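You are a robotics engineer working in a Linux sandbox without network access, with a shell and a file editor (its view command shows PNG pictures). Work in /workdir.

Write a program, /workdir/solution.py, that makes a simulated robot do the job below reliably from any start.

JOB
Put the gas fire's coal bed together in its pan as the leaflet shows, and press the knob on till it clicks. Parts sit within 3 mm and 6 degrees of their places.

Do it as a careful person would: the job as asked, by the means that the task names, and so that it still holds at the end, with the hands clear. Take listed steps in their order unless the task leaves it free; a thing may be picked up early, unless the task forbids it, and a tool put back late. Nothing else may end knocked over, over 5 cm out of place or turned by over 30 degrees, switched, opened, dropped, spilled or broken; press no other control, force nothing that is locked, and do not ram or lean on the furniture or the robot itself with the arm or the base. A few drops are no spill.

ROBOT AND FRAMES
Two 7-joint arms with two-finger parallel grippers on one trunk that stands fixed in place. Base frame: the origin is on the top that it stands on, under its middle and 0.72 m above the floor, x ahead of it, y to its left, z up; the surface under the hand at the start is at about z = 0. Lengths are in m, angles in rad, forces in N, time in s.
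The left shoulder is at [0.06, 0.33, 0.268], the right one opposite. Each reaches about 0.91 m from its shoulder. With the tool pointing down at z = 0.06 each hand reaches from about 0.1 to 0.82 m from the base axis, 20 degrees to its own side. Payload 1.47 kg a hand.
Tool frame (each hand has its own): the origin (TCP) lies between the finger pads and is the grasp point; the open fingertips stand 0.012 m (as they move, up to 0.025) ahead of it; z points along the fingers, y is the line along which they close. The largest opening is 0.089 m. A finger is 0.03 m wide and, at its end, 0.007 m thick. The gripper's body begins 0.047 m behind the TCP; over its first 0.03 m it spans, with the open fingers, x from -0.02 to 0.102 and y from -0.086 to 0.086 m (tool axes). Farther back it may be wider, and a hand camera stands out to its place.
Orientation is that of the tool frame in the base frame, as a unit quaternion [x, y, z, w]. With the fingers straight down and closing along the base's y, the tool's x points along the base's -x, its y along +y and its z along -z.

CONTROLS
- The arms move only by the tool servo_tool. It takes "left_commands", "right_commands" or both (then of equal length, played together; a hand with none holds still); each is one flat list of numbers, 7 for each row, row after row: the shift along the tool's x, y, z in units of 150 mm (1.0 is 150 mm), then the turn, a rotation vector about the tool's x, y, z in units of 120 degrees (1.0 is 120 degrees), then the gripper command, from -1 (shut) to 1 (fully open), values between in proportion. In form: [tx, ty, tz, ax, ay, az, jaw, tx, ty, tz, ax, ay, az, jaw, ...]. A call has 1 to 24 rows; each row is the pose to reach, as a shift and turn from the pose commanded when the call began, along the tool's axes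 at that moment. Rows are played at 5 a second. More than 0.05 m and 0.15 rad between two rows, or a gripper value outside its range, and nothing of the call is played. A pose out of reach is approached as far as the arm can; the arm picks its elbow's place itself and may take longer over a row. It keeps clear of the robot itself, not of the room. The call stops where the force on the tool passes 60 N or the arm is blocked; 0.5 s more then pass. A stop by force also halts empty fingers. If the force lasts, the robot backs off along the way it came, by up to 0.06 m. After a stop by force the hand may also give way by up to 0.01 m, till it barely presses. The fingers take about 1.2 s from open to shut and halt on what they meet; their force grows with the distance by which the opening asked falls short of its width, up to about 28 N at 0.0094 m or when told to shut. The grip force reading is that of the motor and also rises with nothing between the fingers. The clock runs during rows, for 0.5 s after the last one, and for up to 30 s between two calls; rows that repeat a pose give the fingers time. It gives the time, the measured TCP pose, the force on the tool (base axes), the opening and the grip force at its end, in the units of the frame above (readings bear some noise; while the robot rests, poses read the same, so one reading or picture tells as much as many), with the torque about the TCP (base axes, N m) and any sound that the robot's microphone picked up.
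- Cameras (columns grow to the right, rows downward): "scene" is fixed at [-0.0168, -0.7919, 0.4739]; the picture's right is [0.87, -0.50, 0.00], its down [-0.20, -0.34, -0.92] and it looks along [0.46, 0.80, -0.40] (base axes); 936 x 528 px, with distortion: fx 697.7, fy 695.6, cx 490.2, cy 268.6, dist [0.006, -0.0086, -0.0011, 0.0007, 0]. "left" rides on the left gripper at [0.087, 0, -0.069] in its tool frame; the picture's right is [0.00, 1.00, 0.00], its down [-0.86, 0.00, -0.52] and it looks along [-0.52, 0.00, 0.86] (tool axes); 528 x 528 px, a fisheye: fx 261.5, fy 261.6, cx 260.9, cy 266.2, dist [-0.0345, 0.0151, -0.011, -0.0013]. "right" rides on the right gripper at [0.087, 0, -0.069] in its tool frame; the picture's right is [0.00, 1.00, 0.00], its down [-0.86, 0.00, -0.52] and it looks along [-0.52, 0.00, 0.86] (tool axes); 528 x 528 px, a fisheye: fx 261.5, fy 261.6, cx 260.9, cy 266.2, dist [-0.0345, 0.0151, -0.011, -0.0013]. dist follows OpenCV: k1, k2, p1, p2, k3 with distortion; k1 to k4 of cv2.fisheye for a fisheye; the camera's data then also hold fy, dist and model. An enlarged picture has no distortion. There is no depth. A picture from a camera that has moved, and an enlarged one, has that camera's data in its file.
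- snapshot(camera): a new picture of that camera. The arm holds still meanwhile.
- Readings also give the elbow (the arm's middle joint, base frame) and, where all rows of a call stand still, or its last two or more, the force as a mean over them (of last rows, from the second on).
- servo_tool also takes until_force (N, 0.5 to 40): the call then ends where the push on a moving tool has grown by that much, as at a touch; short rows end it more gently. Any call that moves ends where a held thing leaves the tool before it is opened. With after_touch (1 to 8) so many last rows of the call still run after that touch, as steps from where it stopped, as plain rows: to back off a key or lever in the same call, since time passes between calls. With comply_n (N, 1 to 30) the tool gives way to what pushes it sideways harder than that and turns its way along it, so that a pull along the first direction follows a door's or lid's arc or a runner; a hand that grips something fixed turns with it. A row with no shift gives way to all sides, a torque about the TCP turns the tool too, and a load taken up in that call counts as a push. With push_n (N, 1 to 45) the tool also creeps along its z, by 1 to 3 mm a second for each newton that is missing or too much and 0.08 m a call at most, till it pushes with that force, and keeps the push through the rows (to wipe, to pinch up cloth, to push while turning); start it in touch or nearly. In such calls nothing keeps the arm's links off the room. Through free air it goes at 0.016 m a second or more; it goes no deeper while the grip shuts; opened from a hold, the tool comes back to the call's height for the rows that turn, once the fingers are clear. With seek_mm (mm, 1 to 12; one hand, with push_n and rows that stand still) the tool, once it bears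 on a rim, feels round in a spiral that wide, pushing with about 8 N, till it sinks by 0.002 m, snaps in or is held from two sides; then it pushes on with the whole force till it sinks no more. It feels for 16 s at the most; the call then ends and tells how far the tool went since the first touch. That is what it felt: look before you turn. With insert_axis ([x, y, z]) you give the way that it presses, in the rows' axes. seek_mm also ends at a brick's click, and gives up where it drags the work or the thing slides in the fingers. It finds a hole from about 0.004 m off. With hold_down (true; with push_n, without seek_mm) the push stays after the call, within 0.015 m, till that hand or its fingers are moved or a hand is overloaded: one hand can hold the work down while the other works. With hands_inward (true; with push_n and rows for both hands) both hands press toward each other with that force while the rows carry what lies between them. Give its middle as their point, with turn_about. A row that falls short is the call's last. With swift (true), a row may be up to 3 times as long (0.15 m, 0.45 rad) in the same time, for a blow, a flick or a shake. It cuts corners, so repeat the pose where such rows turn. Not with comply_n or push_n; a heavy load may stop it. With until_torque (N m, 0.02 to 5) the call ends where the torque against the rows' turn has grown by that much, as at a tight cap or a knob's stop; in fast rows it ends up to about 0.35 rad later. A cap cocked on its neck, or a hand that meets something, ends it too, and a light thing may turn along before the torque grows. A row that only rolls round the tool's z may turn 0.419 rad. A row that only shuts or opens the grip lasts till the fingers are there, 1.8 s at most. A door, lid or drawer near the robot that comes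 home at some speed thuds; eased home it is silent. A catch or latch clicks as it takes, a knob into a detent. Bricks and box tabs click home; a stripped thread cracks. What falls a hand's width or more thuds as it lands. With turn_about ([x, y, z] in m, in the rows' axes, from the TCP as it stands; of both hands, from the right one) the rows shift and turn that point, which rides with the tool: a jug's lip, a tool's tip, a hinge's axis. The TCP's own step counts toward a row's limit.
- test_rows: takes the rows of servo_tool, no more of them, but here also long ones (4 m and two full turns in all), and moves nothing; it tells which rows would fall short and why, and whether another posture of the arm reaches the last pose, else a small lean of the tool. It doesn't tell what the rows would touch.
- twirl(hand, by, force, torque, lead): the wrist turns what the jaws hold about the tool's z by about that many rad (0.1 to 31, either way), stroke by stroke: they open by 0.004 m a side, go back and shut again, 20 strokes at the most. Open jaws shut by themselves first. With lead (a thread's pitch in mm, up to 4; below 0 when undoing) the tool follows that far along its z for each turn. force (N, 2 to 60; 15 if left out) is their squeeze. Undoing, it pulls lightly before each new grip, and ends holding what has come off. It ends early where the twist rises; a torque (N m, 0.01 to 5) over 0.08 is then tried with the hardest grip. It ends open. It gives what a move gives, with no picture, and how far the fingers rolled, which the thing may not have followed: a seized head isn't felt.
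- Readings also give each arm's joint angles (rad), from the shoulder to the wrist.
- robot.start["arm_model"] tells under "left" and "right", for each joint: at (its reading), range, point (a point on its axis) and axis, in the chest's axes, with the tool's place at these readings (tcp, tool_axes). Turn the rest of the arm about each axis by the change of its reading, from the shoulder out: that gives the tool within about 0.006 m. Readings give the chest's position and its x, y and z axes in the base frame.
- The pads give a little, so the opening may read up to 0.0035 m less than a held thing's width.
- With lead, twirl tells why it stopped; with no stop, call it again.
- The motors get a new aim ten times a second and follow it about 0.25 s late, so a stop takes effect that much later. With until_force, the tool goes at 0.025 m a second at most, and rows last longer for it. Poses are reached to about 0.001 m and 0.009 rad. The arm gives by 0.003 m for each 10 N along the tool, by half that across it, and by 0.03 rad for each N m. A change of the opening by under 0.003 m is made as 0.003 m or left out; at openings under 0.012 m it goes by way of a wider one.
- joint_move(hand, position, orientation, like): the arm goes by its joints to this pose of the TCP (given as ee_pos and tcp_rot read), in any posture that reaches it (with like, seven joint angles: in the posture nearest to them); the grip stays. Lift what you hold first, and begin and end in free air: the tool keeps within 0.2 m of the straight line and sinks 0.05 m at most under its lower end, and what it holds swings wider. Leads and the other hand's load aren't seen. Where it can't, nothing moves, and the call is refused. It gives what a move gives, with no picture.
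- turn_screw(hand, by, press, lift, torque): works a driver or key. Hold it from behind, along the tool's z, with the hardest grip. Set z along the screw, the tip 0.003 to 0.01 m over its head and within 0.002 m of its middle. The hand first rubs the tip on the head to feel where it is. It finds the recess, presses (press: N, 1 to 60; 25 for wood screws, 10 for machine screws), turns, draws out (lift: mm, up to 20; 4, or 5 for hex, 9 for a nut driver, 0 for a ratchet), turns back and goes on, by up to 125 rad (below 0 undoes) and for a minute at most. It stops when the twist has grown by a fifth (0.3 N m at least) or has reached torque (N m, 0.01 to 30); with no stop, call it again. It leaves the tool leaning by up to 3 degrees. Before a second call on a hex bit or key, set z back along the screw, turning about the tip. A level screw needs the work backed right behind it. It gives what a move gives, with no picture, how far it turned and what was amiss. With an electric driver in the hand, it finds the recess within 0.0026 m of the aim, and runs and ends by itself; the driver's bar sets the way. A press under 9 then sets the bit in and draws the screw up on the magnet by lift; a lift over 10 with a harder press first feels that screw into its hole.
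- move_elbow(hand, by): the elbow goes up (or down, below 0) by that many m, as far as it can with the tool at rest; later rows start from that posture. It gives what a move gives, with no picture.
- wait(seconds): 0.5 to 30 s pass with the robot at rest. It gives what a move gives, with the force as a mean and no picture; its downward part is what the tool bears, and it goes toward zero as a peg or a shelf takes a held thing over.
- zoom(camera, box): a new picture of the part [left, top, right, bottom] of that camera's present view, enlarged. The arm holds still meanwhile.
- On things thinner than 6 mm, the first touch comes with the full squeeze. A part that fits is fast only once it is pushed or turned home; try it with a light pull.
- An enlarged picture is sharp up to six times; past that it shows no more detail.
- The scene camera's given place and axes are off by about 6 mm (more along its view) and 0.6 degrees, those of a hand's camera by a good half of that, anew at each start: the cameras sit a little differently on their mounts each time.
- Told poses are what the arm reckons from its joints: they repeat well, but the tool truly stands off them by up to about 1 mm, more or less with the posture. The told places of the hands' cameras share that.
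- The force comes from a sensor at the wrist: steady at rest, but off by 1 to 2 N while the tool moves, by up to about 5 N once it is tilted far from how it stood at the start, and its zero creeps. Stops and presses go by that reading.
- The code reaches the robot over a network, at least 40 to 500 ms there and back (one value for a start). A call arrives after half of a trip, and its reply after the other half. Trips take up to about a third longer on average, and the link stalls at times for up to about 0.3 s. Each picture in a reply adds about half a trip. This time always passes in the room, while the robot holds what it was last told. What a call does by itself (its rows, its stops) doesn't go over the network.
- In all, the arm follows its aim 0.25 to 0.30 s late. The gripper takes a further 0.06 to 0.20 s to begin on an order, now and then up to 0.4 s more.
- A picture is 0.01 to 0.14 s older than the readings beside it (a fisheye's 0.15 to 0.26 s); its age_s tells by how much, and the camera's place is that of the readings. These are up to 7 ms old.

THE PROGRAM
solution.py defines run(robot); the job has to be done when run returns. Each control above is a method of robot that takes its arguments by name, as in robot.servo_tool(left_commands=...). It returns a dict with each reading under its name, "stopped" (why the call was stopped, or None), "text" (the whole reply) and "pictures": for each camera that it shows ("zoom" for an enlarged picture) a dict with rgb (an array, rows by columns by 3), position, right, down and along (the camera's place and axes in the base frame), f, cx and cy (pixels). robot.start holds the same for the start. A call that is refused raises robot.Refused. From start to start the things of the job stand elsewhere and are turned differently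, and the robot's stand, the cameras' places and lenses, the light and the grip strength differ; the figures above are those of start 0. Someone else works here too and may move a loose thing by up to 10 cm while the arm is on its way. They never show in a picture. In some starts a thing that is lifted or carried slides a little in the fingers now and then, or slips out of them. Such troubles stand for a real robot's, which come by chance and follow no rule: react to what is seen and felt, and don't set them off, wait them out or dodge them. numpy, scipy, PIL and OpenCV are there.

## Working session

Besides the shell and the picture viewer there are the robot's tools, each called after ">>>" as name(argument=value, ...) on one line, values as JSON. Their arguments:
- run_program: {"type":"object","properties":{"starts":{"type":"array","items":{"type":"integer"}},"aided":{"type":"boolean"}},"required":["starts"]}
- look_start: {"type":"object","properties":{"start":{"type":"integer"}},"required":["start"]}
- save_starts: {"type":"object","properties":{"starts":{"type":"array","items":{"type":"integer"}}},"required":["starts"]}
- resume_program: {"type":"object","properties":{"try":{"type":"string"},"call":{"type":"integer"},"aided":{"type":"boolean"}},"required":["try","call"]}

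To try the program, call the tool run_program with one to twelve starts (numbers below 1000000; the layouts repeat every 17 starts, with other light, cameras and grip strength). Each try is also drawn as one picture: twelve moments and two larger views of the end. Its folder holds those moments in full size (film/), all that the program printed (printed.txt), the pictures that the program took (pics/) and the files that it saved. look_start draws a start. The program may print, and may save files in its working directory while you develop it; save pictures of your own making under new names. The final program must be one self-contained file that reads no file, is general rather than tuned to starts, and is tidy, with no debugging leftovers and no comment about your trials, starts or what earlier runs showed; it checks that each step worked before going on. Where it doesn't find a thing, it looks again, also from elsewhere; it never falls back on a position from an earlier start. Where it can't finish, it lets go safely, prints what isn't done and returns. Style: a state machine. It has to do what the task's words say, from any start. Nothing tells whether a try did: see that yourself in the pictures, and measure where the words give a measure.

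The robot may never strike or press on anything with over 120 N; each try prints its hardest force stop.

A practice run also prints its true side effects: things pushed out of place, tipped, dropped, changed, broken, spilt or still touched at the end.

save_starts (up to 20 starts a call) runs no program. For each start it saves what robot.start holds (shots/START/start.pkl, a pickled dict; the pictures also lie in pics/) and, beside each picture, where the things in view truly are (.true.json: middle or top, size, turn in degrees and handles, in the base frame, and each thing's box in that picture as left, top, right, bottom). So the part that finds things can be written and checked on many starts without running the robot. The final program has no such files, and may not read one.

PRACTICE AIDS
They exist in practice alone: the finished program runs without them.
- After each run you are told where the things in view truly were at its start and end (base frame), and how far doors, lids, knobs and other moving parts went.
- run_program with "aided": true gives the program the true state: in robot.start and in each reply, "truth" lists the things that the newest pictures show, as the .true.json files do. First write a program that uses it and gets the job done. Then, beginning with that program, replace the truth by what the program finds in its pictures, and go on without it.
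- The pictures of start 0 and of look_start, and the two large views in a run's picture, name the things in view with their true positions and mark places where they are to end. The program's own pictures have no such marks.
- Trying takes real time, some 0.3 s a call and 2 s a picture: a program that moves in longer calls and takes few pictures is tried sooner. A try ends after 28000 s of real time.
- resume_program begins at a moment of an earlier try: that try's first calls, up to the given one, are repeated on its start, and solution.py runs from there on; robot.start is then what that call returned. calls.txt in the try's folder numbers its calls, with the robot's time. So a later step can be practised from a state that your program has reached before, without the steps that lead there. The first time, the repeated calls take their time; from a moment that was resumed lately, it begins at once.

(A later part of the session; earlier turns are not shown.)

>>> run_program(starts=[2998,2999,3000,3001,3002,3003,50003,50004,50005,50006,50007,50008])

```text
start 2998: the program ran to its end; ended at 832 s after 539 calls; force stops 0; side effects: none; picture: runs/045_start2998/film.png
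truly, at the start (base frame, m): burner pan middle [0.37, 0.088, 0.022], turned -96.0 degrees; burner plaque middle [0.344, 0.308, 0.006], turned -3.0 degrees; coal support middle [0.242, 0.411, 0.018], turned 18.0 degrees; moulded coal middle [0.535, -0.18, 0.015], turned -111.0 degrees; moulded coal middle [0.456, -0.177, 0.015], turned -13.0 degrees; moulded coal middle [0.463, -0.274, 0.015], turned 23.0 degrees; side cheek middle [0.235, -0.418, 0.051], turned -118.0 degrees; side cheek middle [0.206, -0.471, 0.051], turned -118.0 degrees; brass fret middle [0.373, -0.275, 0.038], turned -90.0 degrees; valve knob middle [0.133, 0.161, 0.004], turned 169.0 degrees; fret stand middle [0.373, -0.275, 0.004], turned -90.0 degrees; gas fire leaflet middle [0.64, 0.08, 0.126], turned -92.0 degrees; cheek rack middle [0.221, -0.444, 0.004], turned -118.0 degrees
truly, at the end (base frame, m): burner pan middle [0.37, 0.087, 0.022], turned -96.0 degrees; burner plaque middle [0.349, 0.059, 0.03], turned -96.0 degrees; coal support middle [0.409, 0.053, 0.042], turned -96.0 degrees; moulded coal middle [0.416, 0.116, 0.081], turned -98.0 degrees; moulded coal middle [0.41, 0.053, 0.081], turned -97.0 degrees; moulded coal middle [0.402, -0.009, 0.081], turned -96.0 degrees; side cheek middle [0.395, 0.177, 0.061], turned -96.0 degrees; side cheek middle [0.37, -0.066, 0.061], turned -96.0 degrees; brass fret middle [0.301, 0.064, 0.048], turned -96.0 degrees; valve knob middle [0.34, 0.239, 0.048], turned 178.0 degrees; verandah post middle [0.418, 0.66, 0.072], turned -92.0 degrees; cedar slat middle [0.294, -0.806, 0.07], turned -92.0 degrees; cheek rack middle [0.221, -0.444, 0.004], turned -118.0 degrees; verandah post middle [0.421, 0.73, 0.072], turned -92.0 degrees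; fretwork beam middle [0.356, 0.732, 0.023], turned -92.0 degrees; cedar slat middle [0.339, -0.808, 0.07], turned -92.0 degrees
The coal bed is laid and the knob has clicked on.

start 2999: the program ran to its end; ended at 819 s after 481 calls; force stops 0; side effects: none; picture: runs/045_start2999/film.png
truly, at the start (base frame, m): burner pan middle [0.355, 0.042, 0.029], turned -96.0 degrees; burner plaque middle [0.344, 0.278, 0.013], turned -6.0 degrees; coal support middle [0.371, 0.398, 0.025], turned -4.0 degrees; moulded coal middle [0.459, -0.227, 0.021], turned -98.0 degrees; moulded coal middle [0.543, -0.255, 0.021], turned -61.0 degrees; moulded coal middle [0.47, -0.412, 0.021], turned 70.0 degrees; side cheek middle [0.188, -0.396, 0.058], turned -101.0 degrees; side cheek middle [0.176, -0.455, 0.058], turned -101.0 degrees; brass fret middle [0.357, -0.278, 0.044], turned -96.0 degrees; valve knob middle [0.169, 0.119, 0.011], turned 143.0 degrees; gas fire leaflet middle [0.605, 0.027, 0.132], turned -89.0 degrees; fret stand middle [0.357, -0.278, 0.011], turned -96.0 degrees; cheek rack middle [0.182, -0.426, 0.011], turned -101.0 degrees
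truly, at the end (base frame, m): burner pan middle [0.354, 0.042, 0.029], turned -96.0 degrees; burner plaque middle [0.334, 0.014, 0.037], turned -96.0 degrees; coal support middle [0.394, 0.009, 0.049], turned -96.0 degrees; moulded coal middle [0.394, 0.01, 0.087], turned -99.0 degrees; moulded coal middle [0.387, -0.055, 0.087], turned -94.0 degrees; moulded coal middle [0.401, 0.072, 0.087], turned -95.0 degrees; side cheek middle [0.379, 0.132, 0.068], turned -96.0 degrees; side cheek middle [0.355, -0.11, 0.068], turned -96.0 degrees; brass fret middle [0.285, 0.019, 0.054], turned -96.0 degrees; valve knob middle [0.325, 0.194, 0.055], turned -164.0 degrees; cedar slat middle [0.217, -0.824, 0.076], turned -97.0 degrees; cedar slat middle [0.262, -0.829, 0.076], turned -97.0 degrees; cheek rack middle [0.182, -0.426, 0.011], turned -101.0 degrees; verandah post middle [0.475, 0.625, 0.079], turned -97.0 degrees; cedar slat middle [0.306, -0.835, 0.076], turned -97.0 degrees; fretwork beam middle [0.42, 0.703, 0.03], turned -97.0 degrees
The coal bed is laid and the knob has clicked on.

start 3000: the program ran to its end; ended at 866 s after 571 calls; force stops 0; side effects: none; picture: runs/045_start3000/film.png
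truly, at the start (base frame, m): burner pan middle [0.367, 0.107, 0.025], turned -79.0 degrees; burner plaque middle [0.328, 0.331, 0.009], turned 5.0 degrees; coal support middle [0.278, 0.42, 0.021], turned 23.0 degrees; moulded coal middle [0.472, -0.107, 0.017], turned -79.0 degrees; moulded coal middle [0.471, -0.18, 0.017], turned -14.0 degrees; moulded coal middle [0.554, -0.308, 0.017], turned 84.0 degrees; side cheek middle [0.237, -0.281, 0.054], turned -102.0 degrees; side cheek middle [0.225, -0.339, 0.054], turned -102.0 degrees; brass fret middle [0.393, -0.221, 0.04], turned -88.0 degrees; valve knob middle [0.096, 0.172, 0.007], turned 161.0 degrees; fret stand middle [0.393, -0.221, 0.007], turned -88.0 degrees; gas fire leaflet middle [0.595, 0.045, 0.128], turned -82.0 degrees; cheek rack middle [0.231, -0.31, 0.007], turned -102.0 degrees
truly, at the end (base frame, m): burner pan middle [0.367, 0.107, 0.025], turned -79.0 degrees; burner plaque middle [0.355, 0.074, 0.033], turned -79.0 degrees; coal support middle [0.414, 0.086, 0.045], turned -79.0 degrees; moulded coal middle [0.427, 0.024, 0.083], turned -78.0 degrees; moulded coal middle [0.414, 0.087, 0.083], turned -78.0 degrees; moulded coal middle [0.403, 0.148, 0.083], turned -79.0 degrees; side cheek middle [0.365, 0.2, 0.064], turned -79.0 degrees; side cheek middle [0.412, -0.039, 0.064], turned -78.0 degrees; brass fret middle [0.308, 0.064, 0.05], turned -79.0 degrees; valve knob middle [0.294, 0.243, 0.051], turned -146.0 degrees; fretwork beam middle [0.207, 0.745, 0.026], turned -83.0 degrees; cedar slat middle [0.397, -0.783, 0.072], turned -83.0 degrees; post rack middle [0.281, 0.755, 0.009], turned -83.0 degrees; cedar slat middle [0.442, -0.777, 0.072], turned -83.0 degrees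; cedar slat middle [0.487, -0.771, 0.072], turned -83.0 degrees; cheek rack middle [0.231, -0.31, 0.007], turned -102.0 degrees
The coal bed is laid and the knob has clicked on.

start 3001: the program ran to its end; ended at 848 s after 553 calls; force stops 0; side effects: none; picture: runs/045_start3001/film.png
truly, at the start (base frame, m): burner pan middle [0.295, 0.32, 0.027], turned -66.0 degrees; burner plaque middle [0.164, 0.521, 0.011], turned 13.0 degrees; coal support middle [0.091, 0.615, 0.023], turned -12.0 degrees; moulded coal middle [0.422, 0.108, 0.019], turned -66.0 degrees; moulded coal middle [0.452, 0.021, 0.019], turned -12.0 degrees; moulded coal middle [0.542, -0.074, 0.019], turned 100.0 degrees; side cheek middle [0.144, -0.073, 0.056], turned -97.0 degrees; side cheek middle [0.137, -0.133, 0.056], turned -97.0 degrees; brass fret middle [0.361, -0.019, 0.042], turned -70.0 degrees; valve knob middle [0.111, 0.416, 0.009], turned -153.0 degrees; fret stand middle [0.361, -0.019, 0.009], turned -70.0 degrees; verandah post middle [0.166, 0.885, 0.077], turned -77.0 degrees; short pine tree middle [0.242, 0.887, 0.073], turned -77.0 degrees; verandah post middle [0.15, 0.954, 0.077], turned -77.0 degrees; fretwork beam middle [0.087, 0.939, 0.028], turned -77.0 degrees; gas fire leaflet middle [0.529, 0.353, 0.13], turned -79.0 degrees
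truly, at the end (base frame, m): burner pan middle [0.295, 0.32, 0.027], turned -66.0 degrees; burner plaque middle [0.291, 0.285, 0.035], turned -66.0 degrees; coal support middle [0.346, 0.31, 0.047], turned -66.0 degrees; moulded coal middle [0.345, 0.31, 0.085], turned -67.0 degrees; moulded coal middle [0.319, 0.368, 0.085], turned -67.0 degrees; moulded coal middle [0.372, 0.251, 0.085], turned -67.0 degrees; side cheek middle [0.272, 0.41, 0.066], turned -66.0 degrees; side cheek middle [0.372, 0.187, 0.066], turned -66.0 degrees; brass fret middle [0.247, 0.265, 0.052], turned -66.0 degrees; valve knob middle [0.194, 0.437, 0.053], turned -156.0 degrees; cedar slat middle [0.416, -0.565, 0.074], turned -77.0 degrees; cedar slat middle [0.459, -0.555, 0.074], turned -77.0 degrees; cedar slat middle [0.503, -0.545, 0.074], turned -77.0 degrees; short pine tree middle [0.242, 0.887, 0.073], turned -77.0 degrees; verandah post middle [0.166, 0.885, 0.077], turned -77.0 degrees; cedar slat middle [0.547, -0.535, 0.074], turned -77.0 degrees
The coal bed is laid and the knob has clicked on.

start 3002: the program ran to its end; ended at 1057 s after 604 calls; force stops 0; side effects: none; picture: runs/045_start3002/film.png
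truly, at the start (base frame, m): burner pan middle [0.392, 0.279, 0.02], turned -91.0 degrees; burner plaque middle [0.413, 0.51, 0.004], turned -1.0 degrees; coal support middle [0.392, 0.611, 0.016], turned -13.0 degrees; moulded coal middle [0.54, 0.039, 0.012], turned -107.0 degrees; moulded coal middle [0.589, -0.067, 0.012], turned 11.0 degrees; moulded coal middle [0.497, -0.197, 0.012], turned 35.0 degrees; side cheek middle [0.246, -0.058, 0.049], turned -82.0 degrees; side cheek middle [0.254, -0.117, 0.049], turned -82.0 degrees; brass fret middle [0.386, -0.095, 0.035], turned -94.0 degrees; valve knob middle [0.173, 0.389, 0.002], turned 151.0 degrees; fret stand middle [0.386, -0.095, 0.002], turned -94.0 degrees; gas fire leaflet middle [0.623, 0.292, 0.123], turned -95.0 degrees; cheek rack middle [0.25, -0.088, 0.002], turned -82.0 degrees
truly, at the end (base frame, m): burner pan middle [0.392, 0.279, 0.02], turned -91.0 degrees; burner plaque middle [0.374, 0.249, 0.028], turned -91.0 degrees; coal support middle [0.433, 0.248, 0.04], turned -92.0 degrees; moulded coal middle [0.435, 0.312, 0.078], turned -91.0 degrees; moulded coal middle [0.433, 0.249, 0.078], turned -90.0 degrees; moulded coal middle [0.431, 0.185, 0.078], turned -92.0 degrees; side cheek middle [0.41, 0.37, 0.059], turned -91.0 degrees; side cheek middle [0.405, 0.126, 0.059], turned -91.0 degrees; brass fret middle [0.326, 0.25, 0.045], turned -91.0 degrees; valve knob middle [0.351, 0.428, 0.046], turned 147.0 degrees; cedar slat middle [0.282, -0.605, 0.067], turned -95.0 degrees; cedar slat middle [0.327, -0.609, 0.067], turned -95.0 degrees; cedar slat middle [0.371, -0.613, 0.067], turned -95.0 degrees; cedar slat middle [0.416, -0.617, 0.067], turned -95.0 degrees; cedar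 slat middle [0.461, -0.621, 0.067], turned -95.0 degrees; slat rack middle [0.371, -0.613, 0.005], turned -95.0 degrees
The coal bed is laid and the knob has clicked on.

start 3003: the program ran to its end; ended at 1331 s after 648 calls; force stops 0; side effects: none; picture: runs/045_start3003/film.png
truly, at the start (base frame, m): burner pan middle [0.38, 0.182, 0.02], turned -87.0 degrees; burner plaque middle [0.297, 0.425, 0.004], turned -6.0 degrees; coal support middle [0.256, 0.527, 0.016], turned 1.0 degrees; moulded coal middle [0.48, -0.079, 0.012], turned -98.0 degrees; moulded coal middle [0.421, -0.147, 0.012], turned -10.0 degrees; moulded coal middle [0.505, -0.243, 0.012], turned 38.0 degrees; side cheek middle [0.089, -0.1, 0.049], turned -87.0 degrees; side cheek middle [0.092, -0.16, 0.049], turned -87.0 degrees; brass fret middle [0.346, -0.146, 0.035], turned -96.0 degrees; valve knob middle [0.235, 0.245, 0.002], turned 179.0 degrees; fret stand middle [0.346, -0.146, 0.002], turned -96.0 degrees; gas fire leaflet middle [0.619, 0.167, 0.124], turned -95.0 degrees; cheek rack middle [0.091, -0.13, 0.002], turned -87.0 degrees
truly, at the end (base frame, m): burner pan middle [0.38, 0.182, 0.02], turned -87.0 degrees; burner plaque middle [0.364, 0.151, 0.028], turned -87.0 degrees; coal support middle [0.423, 0.155, 0.04], turned -87.0 degrees; moulded coal middle [0.423, 0.154, 0.078], turned -88.0 degrees; moulded coal middle [0.42, 0.219, 0.078], turned -87.0 degrees; moulded coal middle [0.426, 0.091, 0.078], turned -87.0 degrees; side cheek middle [0.392, 0.274, 0.059], turned -87.0 degrees; side cheek middle [0.403, 0.031, 0.059], turned -87.0 degrees; brass fret middle [0.315, 0.149, 0.045], turned -87.0 degrees; valve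 knob middle [0.328, 0.328, 0.046], turned -32.0 degrees; cedar slat middle [0.211, -0.675, 0.068], turned -96.0 degrees; cedar slat middle [0.256, -0.68, 0.068], turned -96.0 degrees; cedar slat middle [0.301, -0.685, 0.068], turned -96.0 degrees; cedar slat middle [0.346, -0.69, 0.068], turned -96.0 degrees; cedar slat middle [0.39, -0.695, 0.068], turned -96.0 degrees; slat rack middle [0.301, -0.685, 0.005], turned -96.0 degrees
The coal bed is laid and the knob has clicked on.

start 50003: the program ran to its end; ended at 904 s after 475 calls; force stops 0; side effects: none; picture: runs/045_start50003/film.png
truly, at the start (base frame, m): burner pan middle [0.37, 0.088, 0.022], turned -96.0 degrees; burner plaque middle [0.344, 0.308, 0.006], turned -3.0 degrees; coal support middle [0.242, 0.411, 0.018], turned 18.0 degrees; moulded coal middle [0.535, -0.18, 0.015], turned -111.0 degrees; moulded coal middle [0.456, -0.177, 0.015], turned -13.0 degrees; moulded coal middle [0.463, -0.274, 0.015], turned 23.0 degrees; side cheek middle [0.235, -0.418, 0.051], turned -118.0 degrees; side cheek middle [0.206, -0.471, 0.051], turned -118.0 degrees; brass fret middle [0.373, -0.275, 0.038], turned -90.0 degrees; valve knob middle [0.133, 0.161, 0.004], turned 169.0 degrees; gas fire leaflet middle [0.64, 0.08, 0.126], turned -92.0 degrees; fret stand middle [0.373, -0.275, 0.004], turned -90.0 degrees; cheek rack middle [0.221, -0.444, 0.004], turned -118.0 degrees
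truly, at the end (base frame, m): burner pan middle [0.37, 0.088, 0.022], turned -96.0 degrees; burner plaque middle [0.35, 0.06, 0.03], turned -96.0 degrees; coal support middle [0.409, 0.054, 0.042], turned -96.0 degrees; moulded coal middle [0.416, 0.117, 0.081], turned -98.0 degrees; moulded coal middle [0.408, 0.054, 0.081], turned -97.0 degrees; moulded coal middle [0.401, -0.01, 0.081], turned -95.0 degrees; side cheek middle [0.396, 0.178, 0.061], turned -96.0 degrees; side cheek middle [0.371, -0.064, 0.061], turned -96.0 degrees; brass fret middle [0.302, 0.066, 0.048], turned -96.0 degrees; valve knob middle [0.341, 0.24, 0.048], turned 131.0 degrees; verandah post middle [0.418, 0.66, 0.072], turned -92.0 degrees; cedar slat middle [0.294, -0.806, 0.07], turned -92.0 degrees; cheek rack middle [0.221, -0.444, 0.004], turned -118.0 degrees; verandah post middle [0.421, 0.73, 0.072], turned -92.0 degrees; fretwork beam middle [0.356, 0.732, 0.023], turned -92.0 degrees; cedar slat middle [0.339, -0.808, 0.07], turned -92.0 degrees
The coal bed is laid and the knob has clicked on.

start 50004: the program ran to its end; ended at 898 s after 511 calls; force stops 0; side effects: none; picture: runs/045_start50004/film.png
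truly, at the start (base frame, m): burner pan middle [0.355, 0.042, 0.029], turned -96.0 degrees; burner plaque middle [0.344, 0.278, 0.013], turned -6.0 degrees; coal support middle [0.371, 0.398, 0.025], turned -4.0 degrees; moulded coal middle [0.459, -0.227, 0.021], turned -98.0 degrees; moulded coal middle [0.543, -0.255, 0.021], turned -61.0 degrees; moulded coal middle [0.47, -0.412, 0.021], turned 70.0 degrees; side cheek middle [0.188, -0.396, 0.058], turned -101.0 degrees; side cheek middle [0.176, -0.455, 0.058], turned -101.0 degrees; brass fret middle [0.357, -0.278, 0.044], turned -96.0 degrees; valve knob middle [0.169, 0.119, 0.011], turned 143.0 degrees; gas fire leaflet middle [0.605, 0.027, 0.132], turned -89.0 degrees; fret stand middle [0.357, -0.278, 0.011], turned -96.0 degrees; cheek rack middle [0.182, -0.426, 0.011], turned -101.0 degrees
truly, at the end (base frame, m): burner pan middle [0.355, 0.042, 0.029], turned -96.0 degrees; burner plaque middle [0.334, 0.014, 0.037], turned -96.0 degrees; coal support middle [0.393, 0.007, 0.049], turned -96.0 degrees; moulded coal middle [0.394, 0.006, 0.087], turned -96.0 degrees; moulded coal middle [0.386, -0.057, 0.087], turned -96.0 degrees; moulded coal middle [0.401, 0.07, 0.087], turned -97.0 degrees; side cheek middle [0.381, 0.132, 0.068], turned -96.0 degrees; side cheek middle [0.355, -0.111, 0.068], turned -96.0 degrees; brass fret middle [0.286, 0.019, 0.054], turned -96.0 degrees; valve knob middle [0.326, 0.194, 0.055], turned 135.0 degrees; cedar slat middle [0.217, -0.824, 0.076], turned -97.0 degrees; cedar slat middle [0.262, -0.829, 0.076], turned -97.0 degrees; cheek rack middle [0.182, -0.426, 0.011], turned -101.0 degrees; verandah post middle [0.475, 0.625, 0.079], turned -97.0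 degrees; cedar slat middle [0.306, -0.835, 0.076], turned -97.0 degrees; fretwork beam middle [0.42, 0.703, 0.03], turned -97.0 degrees
The coal bed is laid and the knob has clicked on.

start 50005: the program ran to its end; ended at 942 s after 538 calls; force stops 0; side effects: none; picture: runs/045_start50005/film.png
truly, at the start (base frame, m): burner pan middle [0.367, 0.107, 0.025], turned -79.0 degrees; burner plaque middle [0.328, 0.331, 0.009], turned 5.0 degrees; coal support middle [0.278, 0.42, 0.021], turned 23.0 degrees; moulded coal middle [0.472, -0.107, 0.017], turned -80.0 degrees; moulded coal middle [0.471, -0.18, 0.017], turned -14.0 degrees; moulded coal middle [0.554, -0.308, 0.017], turned 84.0 degrees; side cheek middle [0.237, -0.281, 0.054], turned -102.0 degrees; side cheek middle [0.224, -0.339, 0.054], turned -102.0 degrees; brass fret middle [0.393, -0.221, 0.04], turned -88.0 degrees; valve knob middle [0.096, 0.171, 0.007], turned 161.0 degrees; fret stand middle [0.393, -0.221, 0.007], turned -88.0 degrees; gas fire leaflet middle [0.595, 0.045, 0.128], turned -83.0 degrees; cheek rack middle [0.231, -0.31, 0.007], turned -102.0 degrees
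truly, at the end (base frame, m): burner pan middle [0.367, 0.107, 0.025], turned -79.0 degrees; burner plaque middle [0.356, 0.073, 0.033], turned -79.0 degrees; coal support middle [0.414, 0.086, 0.045], turned -79.0 degrees; moulded coal middle [0.427, 0.024, 0.083], turned -77.0 degrees; moulded coal middle [0.413, 0.086, 0.083], turned -79.0 degrees; moulded coal middle [0.402, 0.148, 0.083], turned -79.0 degrees; side cheek middle [0.365, 0.2, 0.064], turned -79.0 degrees; side cheek middle [0.412, -0.039, 0.064], turned -78.0 degrees; brass fret middle [0.308, 0.064, 0.05], turned -79.0 degrees; valve knob middle [0.294, 0.243, 0.051], turned 134.0 degrees; fretwork beam middle [0.207, 0.745, 0.026], turned -83.0 degrees; cedar slat middle [0.397, -0.783, 0.072], turned -83.0 degrees; post rack middle [0.281, 0.755, 0.009], turned -83.0 degrees; cedar slat middle [0.442, -0.777, 0.072], turned -83.0 degrees; cedar slat middle [0.486, -0.771, 0.072], turned -83.0 degrees; cheek rack middle [0.231, -0.31, 0.007], turned -102.0 degrees
The coal bed is laid and the knob has clicked on.

start 50006: the program ran to its end; ended at 925 s after 600 calls; force stops 0; side effects: none; picture: runs/045_start50006/film.png
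truly, at the start (base frame, m): burner pan middle [0.295, 0.32, 0.027], turned -66.0 degrees; burner plaque middle [0.164, 0.521, 0.011], turned 13.0 degrees; coal support middle [0.091, 0.615, 0.023], turned -12.0 degrees; moulded coal middle [0.422, 0.108, 0.019], turned -66.0 degrees; moulded coal middle [0.452, 0.021, 0.019], turned -12.0 degrees; moulded coal middle [0.542, -0.074, 0.019], turned 100.0 degrees; side cheek middle [0.144, -0.073, 0.056], turned -97.0 degrees; side cheek middle [0.137, -0.133, 0.056], turned -97.0 degrees; brass fret middle [0.361, -0.019, 0.042], turned -70.0 degrees; valve knob middle [0.111, 0.416, 0.009], turned -153.0 degrees; fret stand middle [0.361, -0.019, 0.009], turned -70.0 degrees; verandah post middle [0.166, 0.885, 0.077], turned -77.0 degrees; short pine tree middle [0.242, 0.887, 0.073], turned -77.0 degrees; verandah post middle [0.15, 0.954, 0.077], turned -77.0 degrees; fretwork beam middle [0.087, 0.939, 0.028], turned -77.0 degrees; gas fire leaflet middle [0.529, 0.353, 0.13], turned -79.0 degrees
truly, at the end (base frame, m): burner pan middle [0.295, 0.32, 0.027], turned -66.0 degrees; burner plaque middle [0.291, 0.286, 0.035], turned -66.0 degrees; coal support middle [0.346, 0.31, 0.047], turned -66.0 degrees; moulded coal middle [0.345, 0.31, 0.085], turned -65.0 degrees; moulded coal middle [0.319, 0.368, 0.085], turned -66.0 degrees; moulded coal middle [0.374, 0.251, 0.085], turned -67.0 degrees; side cheek middle [0.272, 0.41, 0.066], turned -66.0 degrees; side cheek middle [0.373, 0.189, 0.066], turned -66.0 degrees; brass fret middle [0.247, 0.265, 0.052], turned -65.0 degrees; valve knob middle [0.193, 0.436, 0.053], turned -173.0 degrees; cedar slat middle [0.416, -0.565, 0.074], turned -77.0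 degrees; cedar slat middle [0.459, -0.555, 0.074], turned -77.0 degrees; cedar slat middle [0.503, -0.545, 0.074], turned -77.0 degrees; short pine tree middle [0.242, 0.887, 0.073], turned -77.0 degrees; verandah post middle [0.166, 0.885, 0.077], turned -77.0 degrees; cedar slat middle [0.547, -0.535, 0.074], turned -77.0 degrees
The coal bed is laid and the knob has clicked on.

start 50007: the program ran to its end; ended at 997 s after 685 calls; force stops 0; side effects: none; picture: runs/045_start50007/film.png
truly, at the start (base frame, m): burner pan middle [0.392, 0.279, 0.02], turned -91.0 degrees; burner plaque middle [0.413, 0.51, 0.004], turned -1.0 degrees; coal support middle [0.392, 0.611, 0.016], turned -13.0 degrees; moulded coal middle [0.54, 0.039, 0.012], turned -107.0 degrees; moulded coal middle [0.589, -0.067, 0.012], turned 11.0 degrees; moulded coal middle [0.497, -0.197, 0.012], turned 35.0 degrees; side cheek middle [0.246, -0.058, 0.049], turned -82.0 degrees; side cheek middle [0.254, -0.117, 0.049], turned -82.0 degrees; brass fret middle [0.386, -0.095, 0.035], turned -94.0 degrees; valve knob middle [0.173, 0.389, 0.002], turned 151.0 degrees; fret stand middle [0.386, -0.095, 0.002], turned -94.0 degrees; cheek rack middle [0.25, -0.088, 0.002], turned -82.0 degrees; gas fire leaflet middle [0.623, 0.292, 0.123], turned -95.0 degrees
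truly, at the end (base frame, m): burner pan middle [0.391, 0.278, 0.02], turned -91.0 degrees; burner plaque middle [0.373, 0.249, 0.028], turned -91.0 degrees; coal support middle [0.433, 0.248, 0.04], turned -91.0 degrees; moulded coal middle [0.434, 0.311, 0.078], turned -92.0 degrees; moulded coal middle [0.434, 0.248, 0.078], turned -91.0 degrees; moulded coal middle [0.433, 0.184, 0.078], turned -89.0 degrees; side cheek middle [0.408, 0.37, 0.059], turned -91.0 degrees; side cheek middle [0.404, 0.127, 0.059], turned -91.0 degrees; brass fret middle [0.324, 0.249, 0.045], turned -91.0 degrees; valve knob middle [0.349, 0.427, 0.046], turned 146.0 degrees; cedar slat middle [0.282, -0.605, 0.067], turned -95.0 degrees; cedar slat middle [0.327, -0.609, 0.067], turned -95.0 degrees; cedar slat middle [0.371, -0.613, 0.067], turned -95.0 degrees; cedar slat middle [0.416, -0.617, 0.067], turned -95.0 degrees; cedar slat middle [0.461, -0.621, 0.067], turned -95.0 degrees; slat rack middle [0.371, -0.613, 0.005], turned -95.0 degrees
The coal bed is laid and the knob has clicked on.

start 50008: the program ran to its end; ended at 922 s after 562 calls; force stops 0; side effects: none; picture: runs/045_start50008/film.png
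truly, at the start (base frame, m): burner pan middle [0.38, 0.182, 0.02], turned -87.0 degrees; burner plaque middle [0.297, 0.425, 0.004], turned -6.0 degrees; coal support middle [0.256, 0.527, 0.016], turned 1.0 degrees; moulded coal middle [0.48, -0.079, 0.012], turned -98.0 degrees; moulded coal middle [0.421, -0.147, 0.012], turned -10.0 degrees; moulded coal middle [0.505, -0.243, 0.012], turned 38.0 degrees; side cheek middle [0.089, -0.1, 0.049], turned -87.0 degrees; side cheek middle [0.092, -0.16, 0.049], turned -87.0 degrees; brass fret middle [0.346, -0.146, 0.035], turned -96.0 degrees; valve knob middle [0.235, 0.245, 0.002], turned 179.0 degrees; gas fire leaflet middle [0.619, 0.167, 0.124], turned -95.0 degrees; fret stand middle [0.346, -0.146, 0.002], turned -96.0 degrees; cheek rack middle [0.091, -0.13, 0.002], turned -87.0 degrees
truly, at the end (base frame, m): burner pan middle [0.38, 0.182, 0.02], turned -87.0 degrees; burner plaque middle [0.364, 0.151, 0.028], turned -87.0 degrees; coal support middle [0.423, 0.155, 0.04], turned -87.0 degrees; moulded coal middle [0.422, 0.154, 0.078], turned -88.0 degrees; moulded coal middle [0.42, 0.219, 0.078], turned -88.0 degrees; moulded coal middle [0.426, 0.091, 0.078], turned -87.0 degrees; side cheek middle [0.392, 0.274, 0.059], turned -87.0 degrees; side cheek middle [0.403, 0.031, 0.059], turned -87.0 degrees; brass fret middle [0.316, 0.149, 0.045], turned -87.0 degrees; valve knob middle [0.328, 0.328, 0.046], turned -16.0 degrees; cedar slat middle [0.211, -0.675, 0.068], turned -96.0 degrees; cedar slat middle [0.256, -0.68, 0.068], turned -96.0 degrees; cedar slat middle [0.301, -0.685, 0.068], turned -96.0 degrees; cedar slat middle [0.346, -0.69, 0.068], turned -96.0 degrees; cedar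 slat middle [0.39, -0.695, 0.068], turned -96.0 degrees; slat rack middle [0.301, -0.685, 0.005], turned -96.0 degrees
The coal bed is laid and the knob has clicked on.
```

```bash
cd /workdir && cat > meas.py <<'EOF'
import numpy as np,sys
S={'P':[(0,-17.5,8)],'S':[(0,42.5,20)],'C':[(x,42.5,58.3) for x in(-64,0,64)],'K':[(x,16,39) for x in(-122,122)],'F':[(0,-66.5,25.5)],'N':[(-178,-45,26)]}
for line in sys.stdin:
    n,*r=line.split('|'); r=[np.array(x.split(),float) for x in r]; pan=r[0]
    parts=list(zip('PSCCCKKFN',r[1:]))
    def offs(a):
        R=np.array([[np.cos(a),np.sin(a)],[-np.sin(a),np.cos(a)]]); out=[]
        for k,p in parts:
            q=np.r_[R@(p[:2]-pan[:2])-(30,0),p[2]-pan[2]]; out.append(min(np.linalg.norm(q-s) for s in S[k]))
        return np.array(out)
    o=offs(np.radians(pan[3]))
    print(n,'worst %.1f mm (%s)'%(o.max(),parts[o.argmax()][0]),'worst turn %d'%max(abs(p[3]-pan[3]) for k,p in parts if k!='N'),'knob z',parts[-1][1][2]-pan[2])
EOF
python meas.py <<'EOF'
2998|370 87 22 -96|349 59 30 -96|409 53 42 -96|416 116 81 -98|410 53 81 -97|402 -9 81 -96|395 177 61 -96|370 -66 61 -96|301 64 48 -96|340 239 48 0
2999|354 42 29 -96|334 14 37 -96|394 9 49 -96|394 10 87 -99|387 -55 87 -94|401 72 87 -95|379 132 68 -96|355 -110 68 -96|285 19 54 -96|325 194 55 0
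3000|367 107 25 -79|355 74 33 -79|414 86 45 -79|427 24 83 -78|414 87 83 -78|403 148 83 -79|365 200 64 -79|412 -39 64 -78|308 64 50 -79|294 243 51 0
3001|295 320 27 -66|291 285 35 -66|346 310 47 -66|345 310 85 -67|319 368 85 -67|372 251 85 -67|272 410 66 -66|372 187 66 -66|247 265 52 -66|194 437 53 0
3002|392 279 20 -91|374 249 28 -91|433 248 40 -92|435 312 78 -91|433 249 78 -90|431 185 78 -92|410 370 59 -91|405 126 59 -91|326 250 45 -91|351 428 46 0
3003|380 182 20 -87|364 151 28 -87|423 155 40 -87|423 154 78 -88|420 219 78 -87|426 91 78 -87|392 274 59 -87|403 31 59 -87|315 149 45 -87|328 328 46 0
50003|370 88 22 -96|350 60 30 -96|409 54 42 -96|416 117 81 -98|408 54 81 -97|401 -10 81 -95|396 178 61 -96|371 -64 61 -96|302 66 48 -96|341 240 48 0
50004|355 42 29 -96|334 14 37 -96|393 7 49 -96|394 6 87 -96|386 -57 87 -96|401 70 87 -97|381 132 68 -96|355 -111 68 -96|286 19 54 -96|326 194 55 0
50005|367 107 25 -79|356 73 33 -79|414 86 45 -79|427 24 83 -77|413 86 83 -79|402 148 83 -79|365 200 64 -79|412 -39 64 -78|308 64 50 -79|294 243 51 0
50006|295 320 27 -66|291 286 35 -66|346 310 47 -66|345 310 85 -65|319 368 85 -66|374 251 85 -67|272 410 66 -66|373 189 66 -66|247 265 52 -65|193 436 53 0
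50007|391 278 20 -91|373 249 28 -91|433 248 40 -91|434 311 78 -92|434 248 78 -91|433 184 78 -89|408 370 59 -91|404 127 59 -91|324 249 45 -91|349 427 46 0
50008|380 182 20 -87|364 151 28 -87|423 155 40 -87|422 154 78 -88|420 219 78 -88|426 91 78 -87|392 274 59 -87|403 31 59 -87|316 149 45 -87|328 328 46 0
EOF
sed -n 200,206p runs/045_start3003/calls.txt | cut -c1-220; for d in runs/045*; do echo $d $(grep -c "left the tool" $d/calls.txt) $(grep -c -i "thud" $d/calls.txt) $(grep -c -i "snap\b" $d/calls.txt); done; grep -c "left the tool" runs/044_start2002/calls.txt
```

```text
2998 worst 2.1 mm (C) worst turn 2 knob z 26.0
2999 worst 2.5 mm (C) worst turn 3 knob z 26.0
3000 worst 1.4 mm (C) worst turn 1 knob z 26.0
3001 worst 1.1 mm (C) worst turn 1 knob z 26.0
3002 worst 2.0 mm (C) worst turn 1 knob z 26.0
3003 worst 1.5 mm (C) worst turn 1 knob z 26.0
50003 worst 1.6 mm (F) worst turn 2 knob z 26.0
50004 worst 1.8 mm (C) worst turn 1 knob z 26.0
50005 worst 1.5 mm (C) worst turn 2 knob z 26.0
50006 worst 2.1 mm (K) worst turn 1 knob z 26.0
50007 worst 1.4 mm (C) worst turn 2 knob z 26.0
50008 worst 2.1 mm (C) worst turn 1 knob z 26.0
200 434.5 s snapshot
201 435.3 s test_rows
202 439.7 s servo_tool
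203 441.3 s wait
204 441.8 s snapshot
205 450.2 s test_rows
206 455.0 s servo_tool
runs/045_start2998 0 0 0
runs/045_start2999 0 0 0
runs/045_start3000 0 0 0
runs/045_start3001 0 0 0
runs/045_start3002 0 0 0
runs/045_start3003 0 0 0
runs/045_start50003 0 0 0
runs/045_start50004 0 0 0
runs/045_start50005 0 0 0
runs/045_start50006 0 0 0
runs/045_start50007 0 0 0
runs/045_start50008 0 0 0
0
```

View /workdir/runs/045_start3003/film.png

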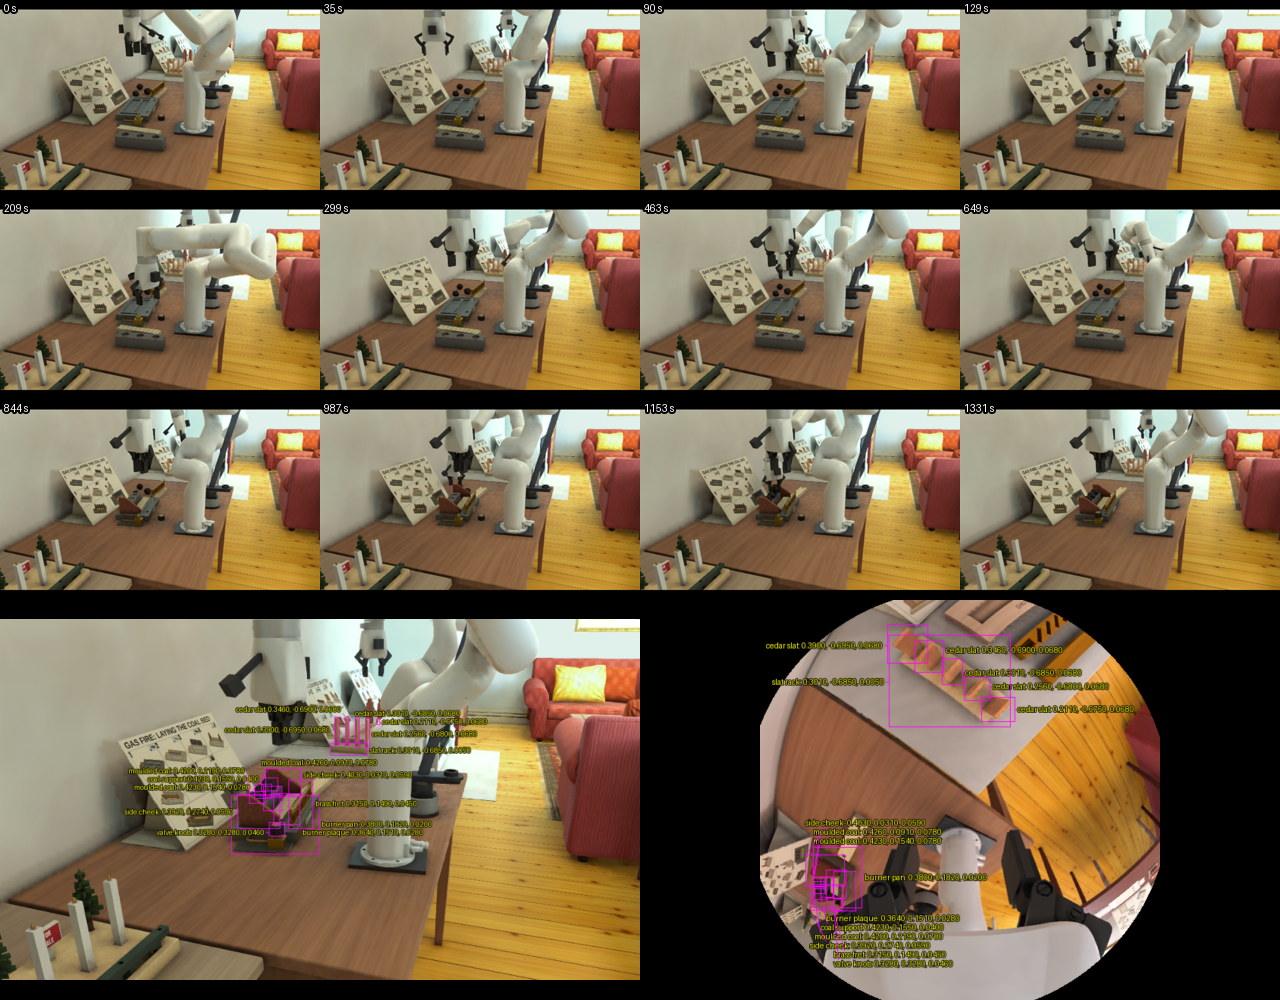

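```bash
cd /workdir && cmp solution.py final_045.py && echo same && wc solution.py && ls runs | tail -15 && for d in runs/045_*; do echo "== $d"; cat $d/printed.txt | head -20; wc -l < $d/calls.txt; tail -1 $d/calls.txt; done
```

```text
same
  2314  13810 112036 solution.py
044_start2009
044_start2010
044_start2011
045_start2998
045_start2999
045_start3000
045_start3001
045_start3002
045_start3003
045_start50003
045_start50004
045_start50005
045_start50006
045_start50007
045_start50008
== runs/045_start2998
The coal bed is laid and the knob has clicked on.
539
539 832.0 s servo_tool
== runs/045_start2999
The coal bed is laid and the knob has clicked on.
481
481 819.4 s servo_tool
== runs/045_start3000
The coal bed is laid and the knob has clicked on.
571
571 865.5 s servo_tool
== runs/045_start3001
The coal bed is laid and the knob has clicked on.
553
553 847.6 s joint_move
== runs/045_start3002
The coal bed is laid and the knob has clicked on.
604
604 1056.7 s servo_tool
== runs/045_start3003
The coal bed is laid and the knob has clicked on.
648
648 1330.2 s servo_tool
== runs/045_start50003
The coal bed is laid and the knob has clicked on.
475
475 903.7 s servo_tool
== runs/045_start50004
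The coal bed is laid and the knob has clicked on.
511
511 897.7 s servo_tool
== runs/045_start50005
The coal bed is laid and the knob has clicked on.
538
538 942.0 s servo_tool
== runs/045_start50006
The coal bed is laid and the knob has clicked on.
600
600 924.6 s joint_move
== runs/045_start50007
The coal bed is laid and the knob has clicked on.
685
685 997.4 s servo_tool
== runs/045_start50008
The coal bed is laid and the knob has clicked on.
562
562 921.7 s servo_tool
```

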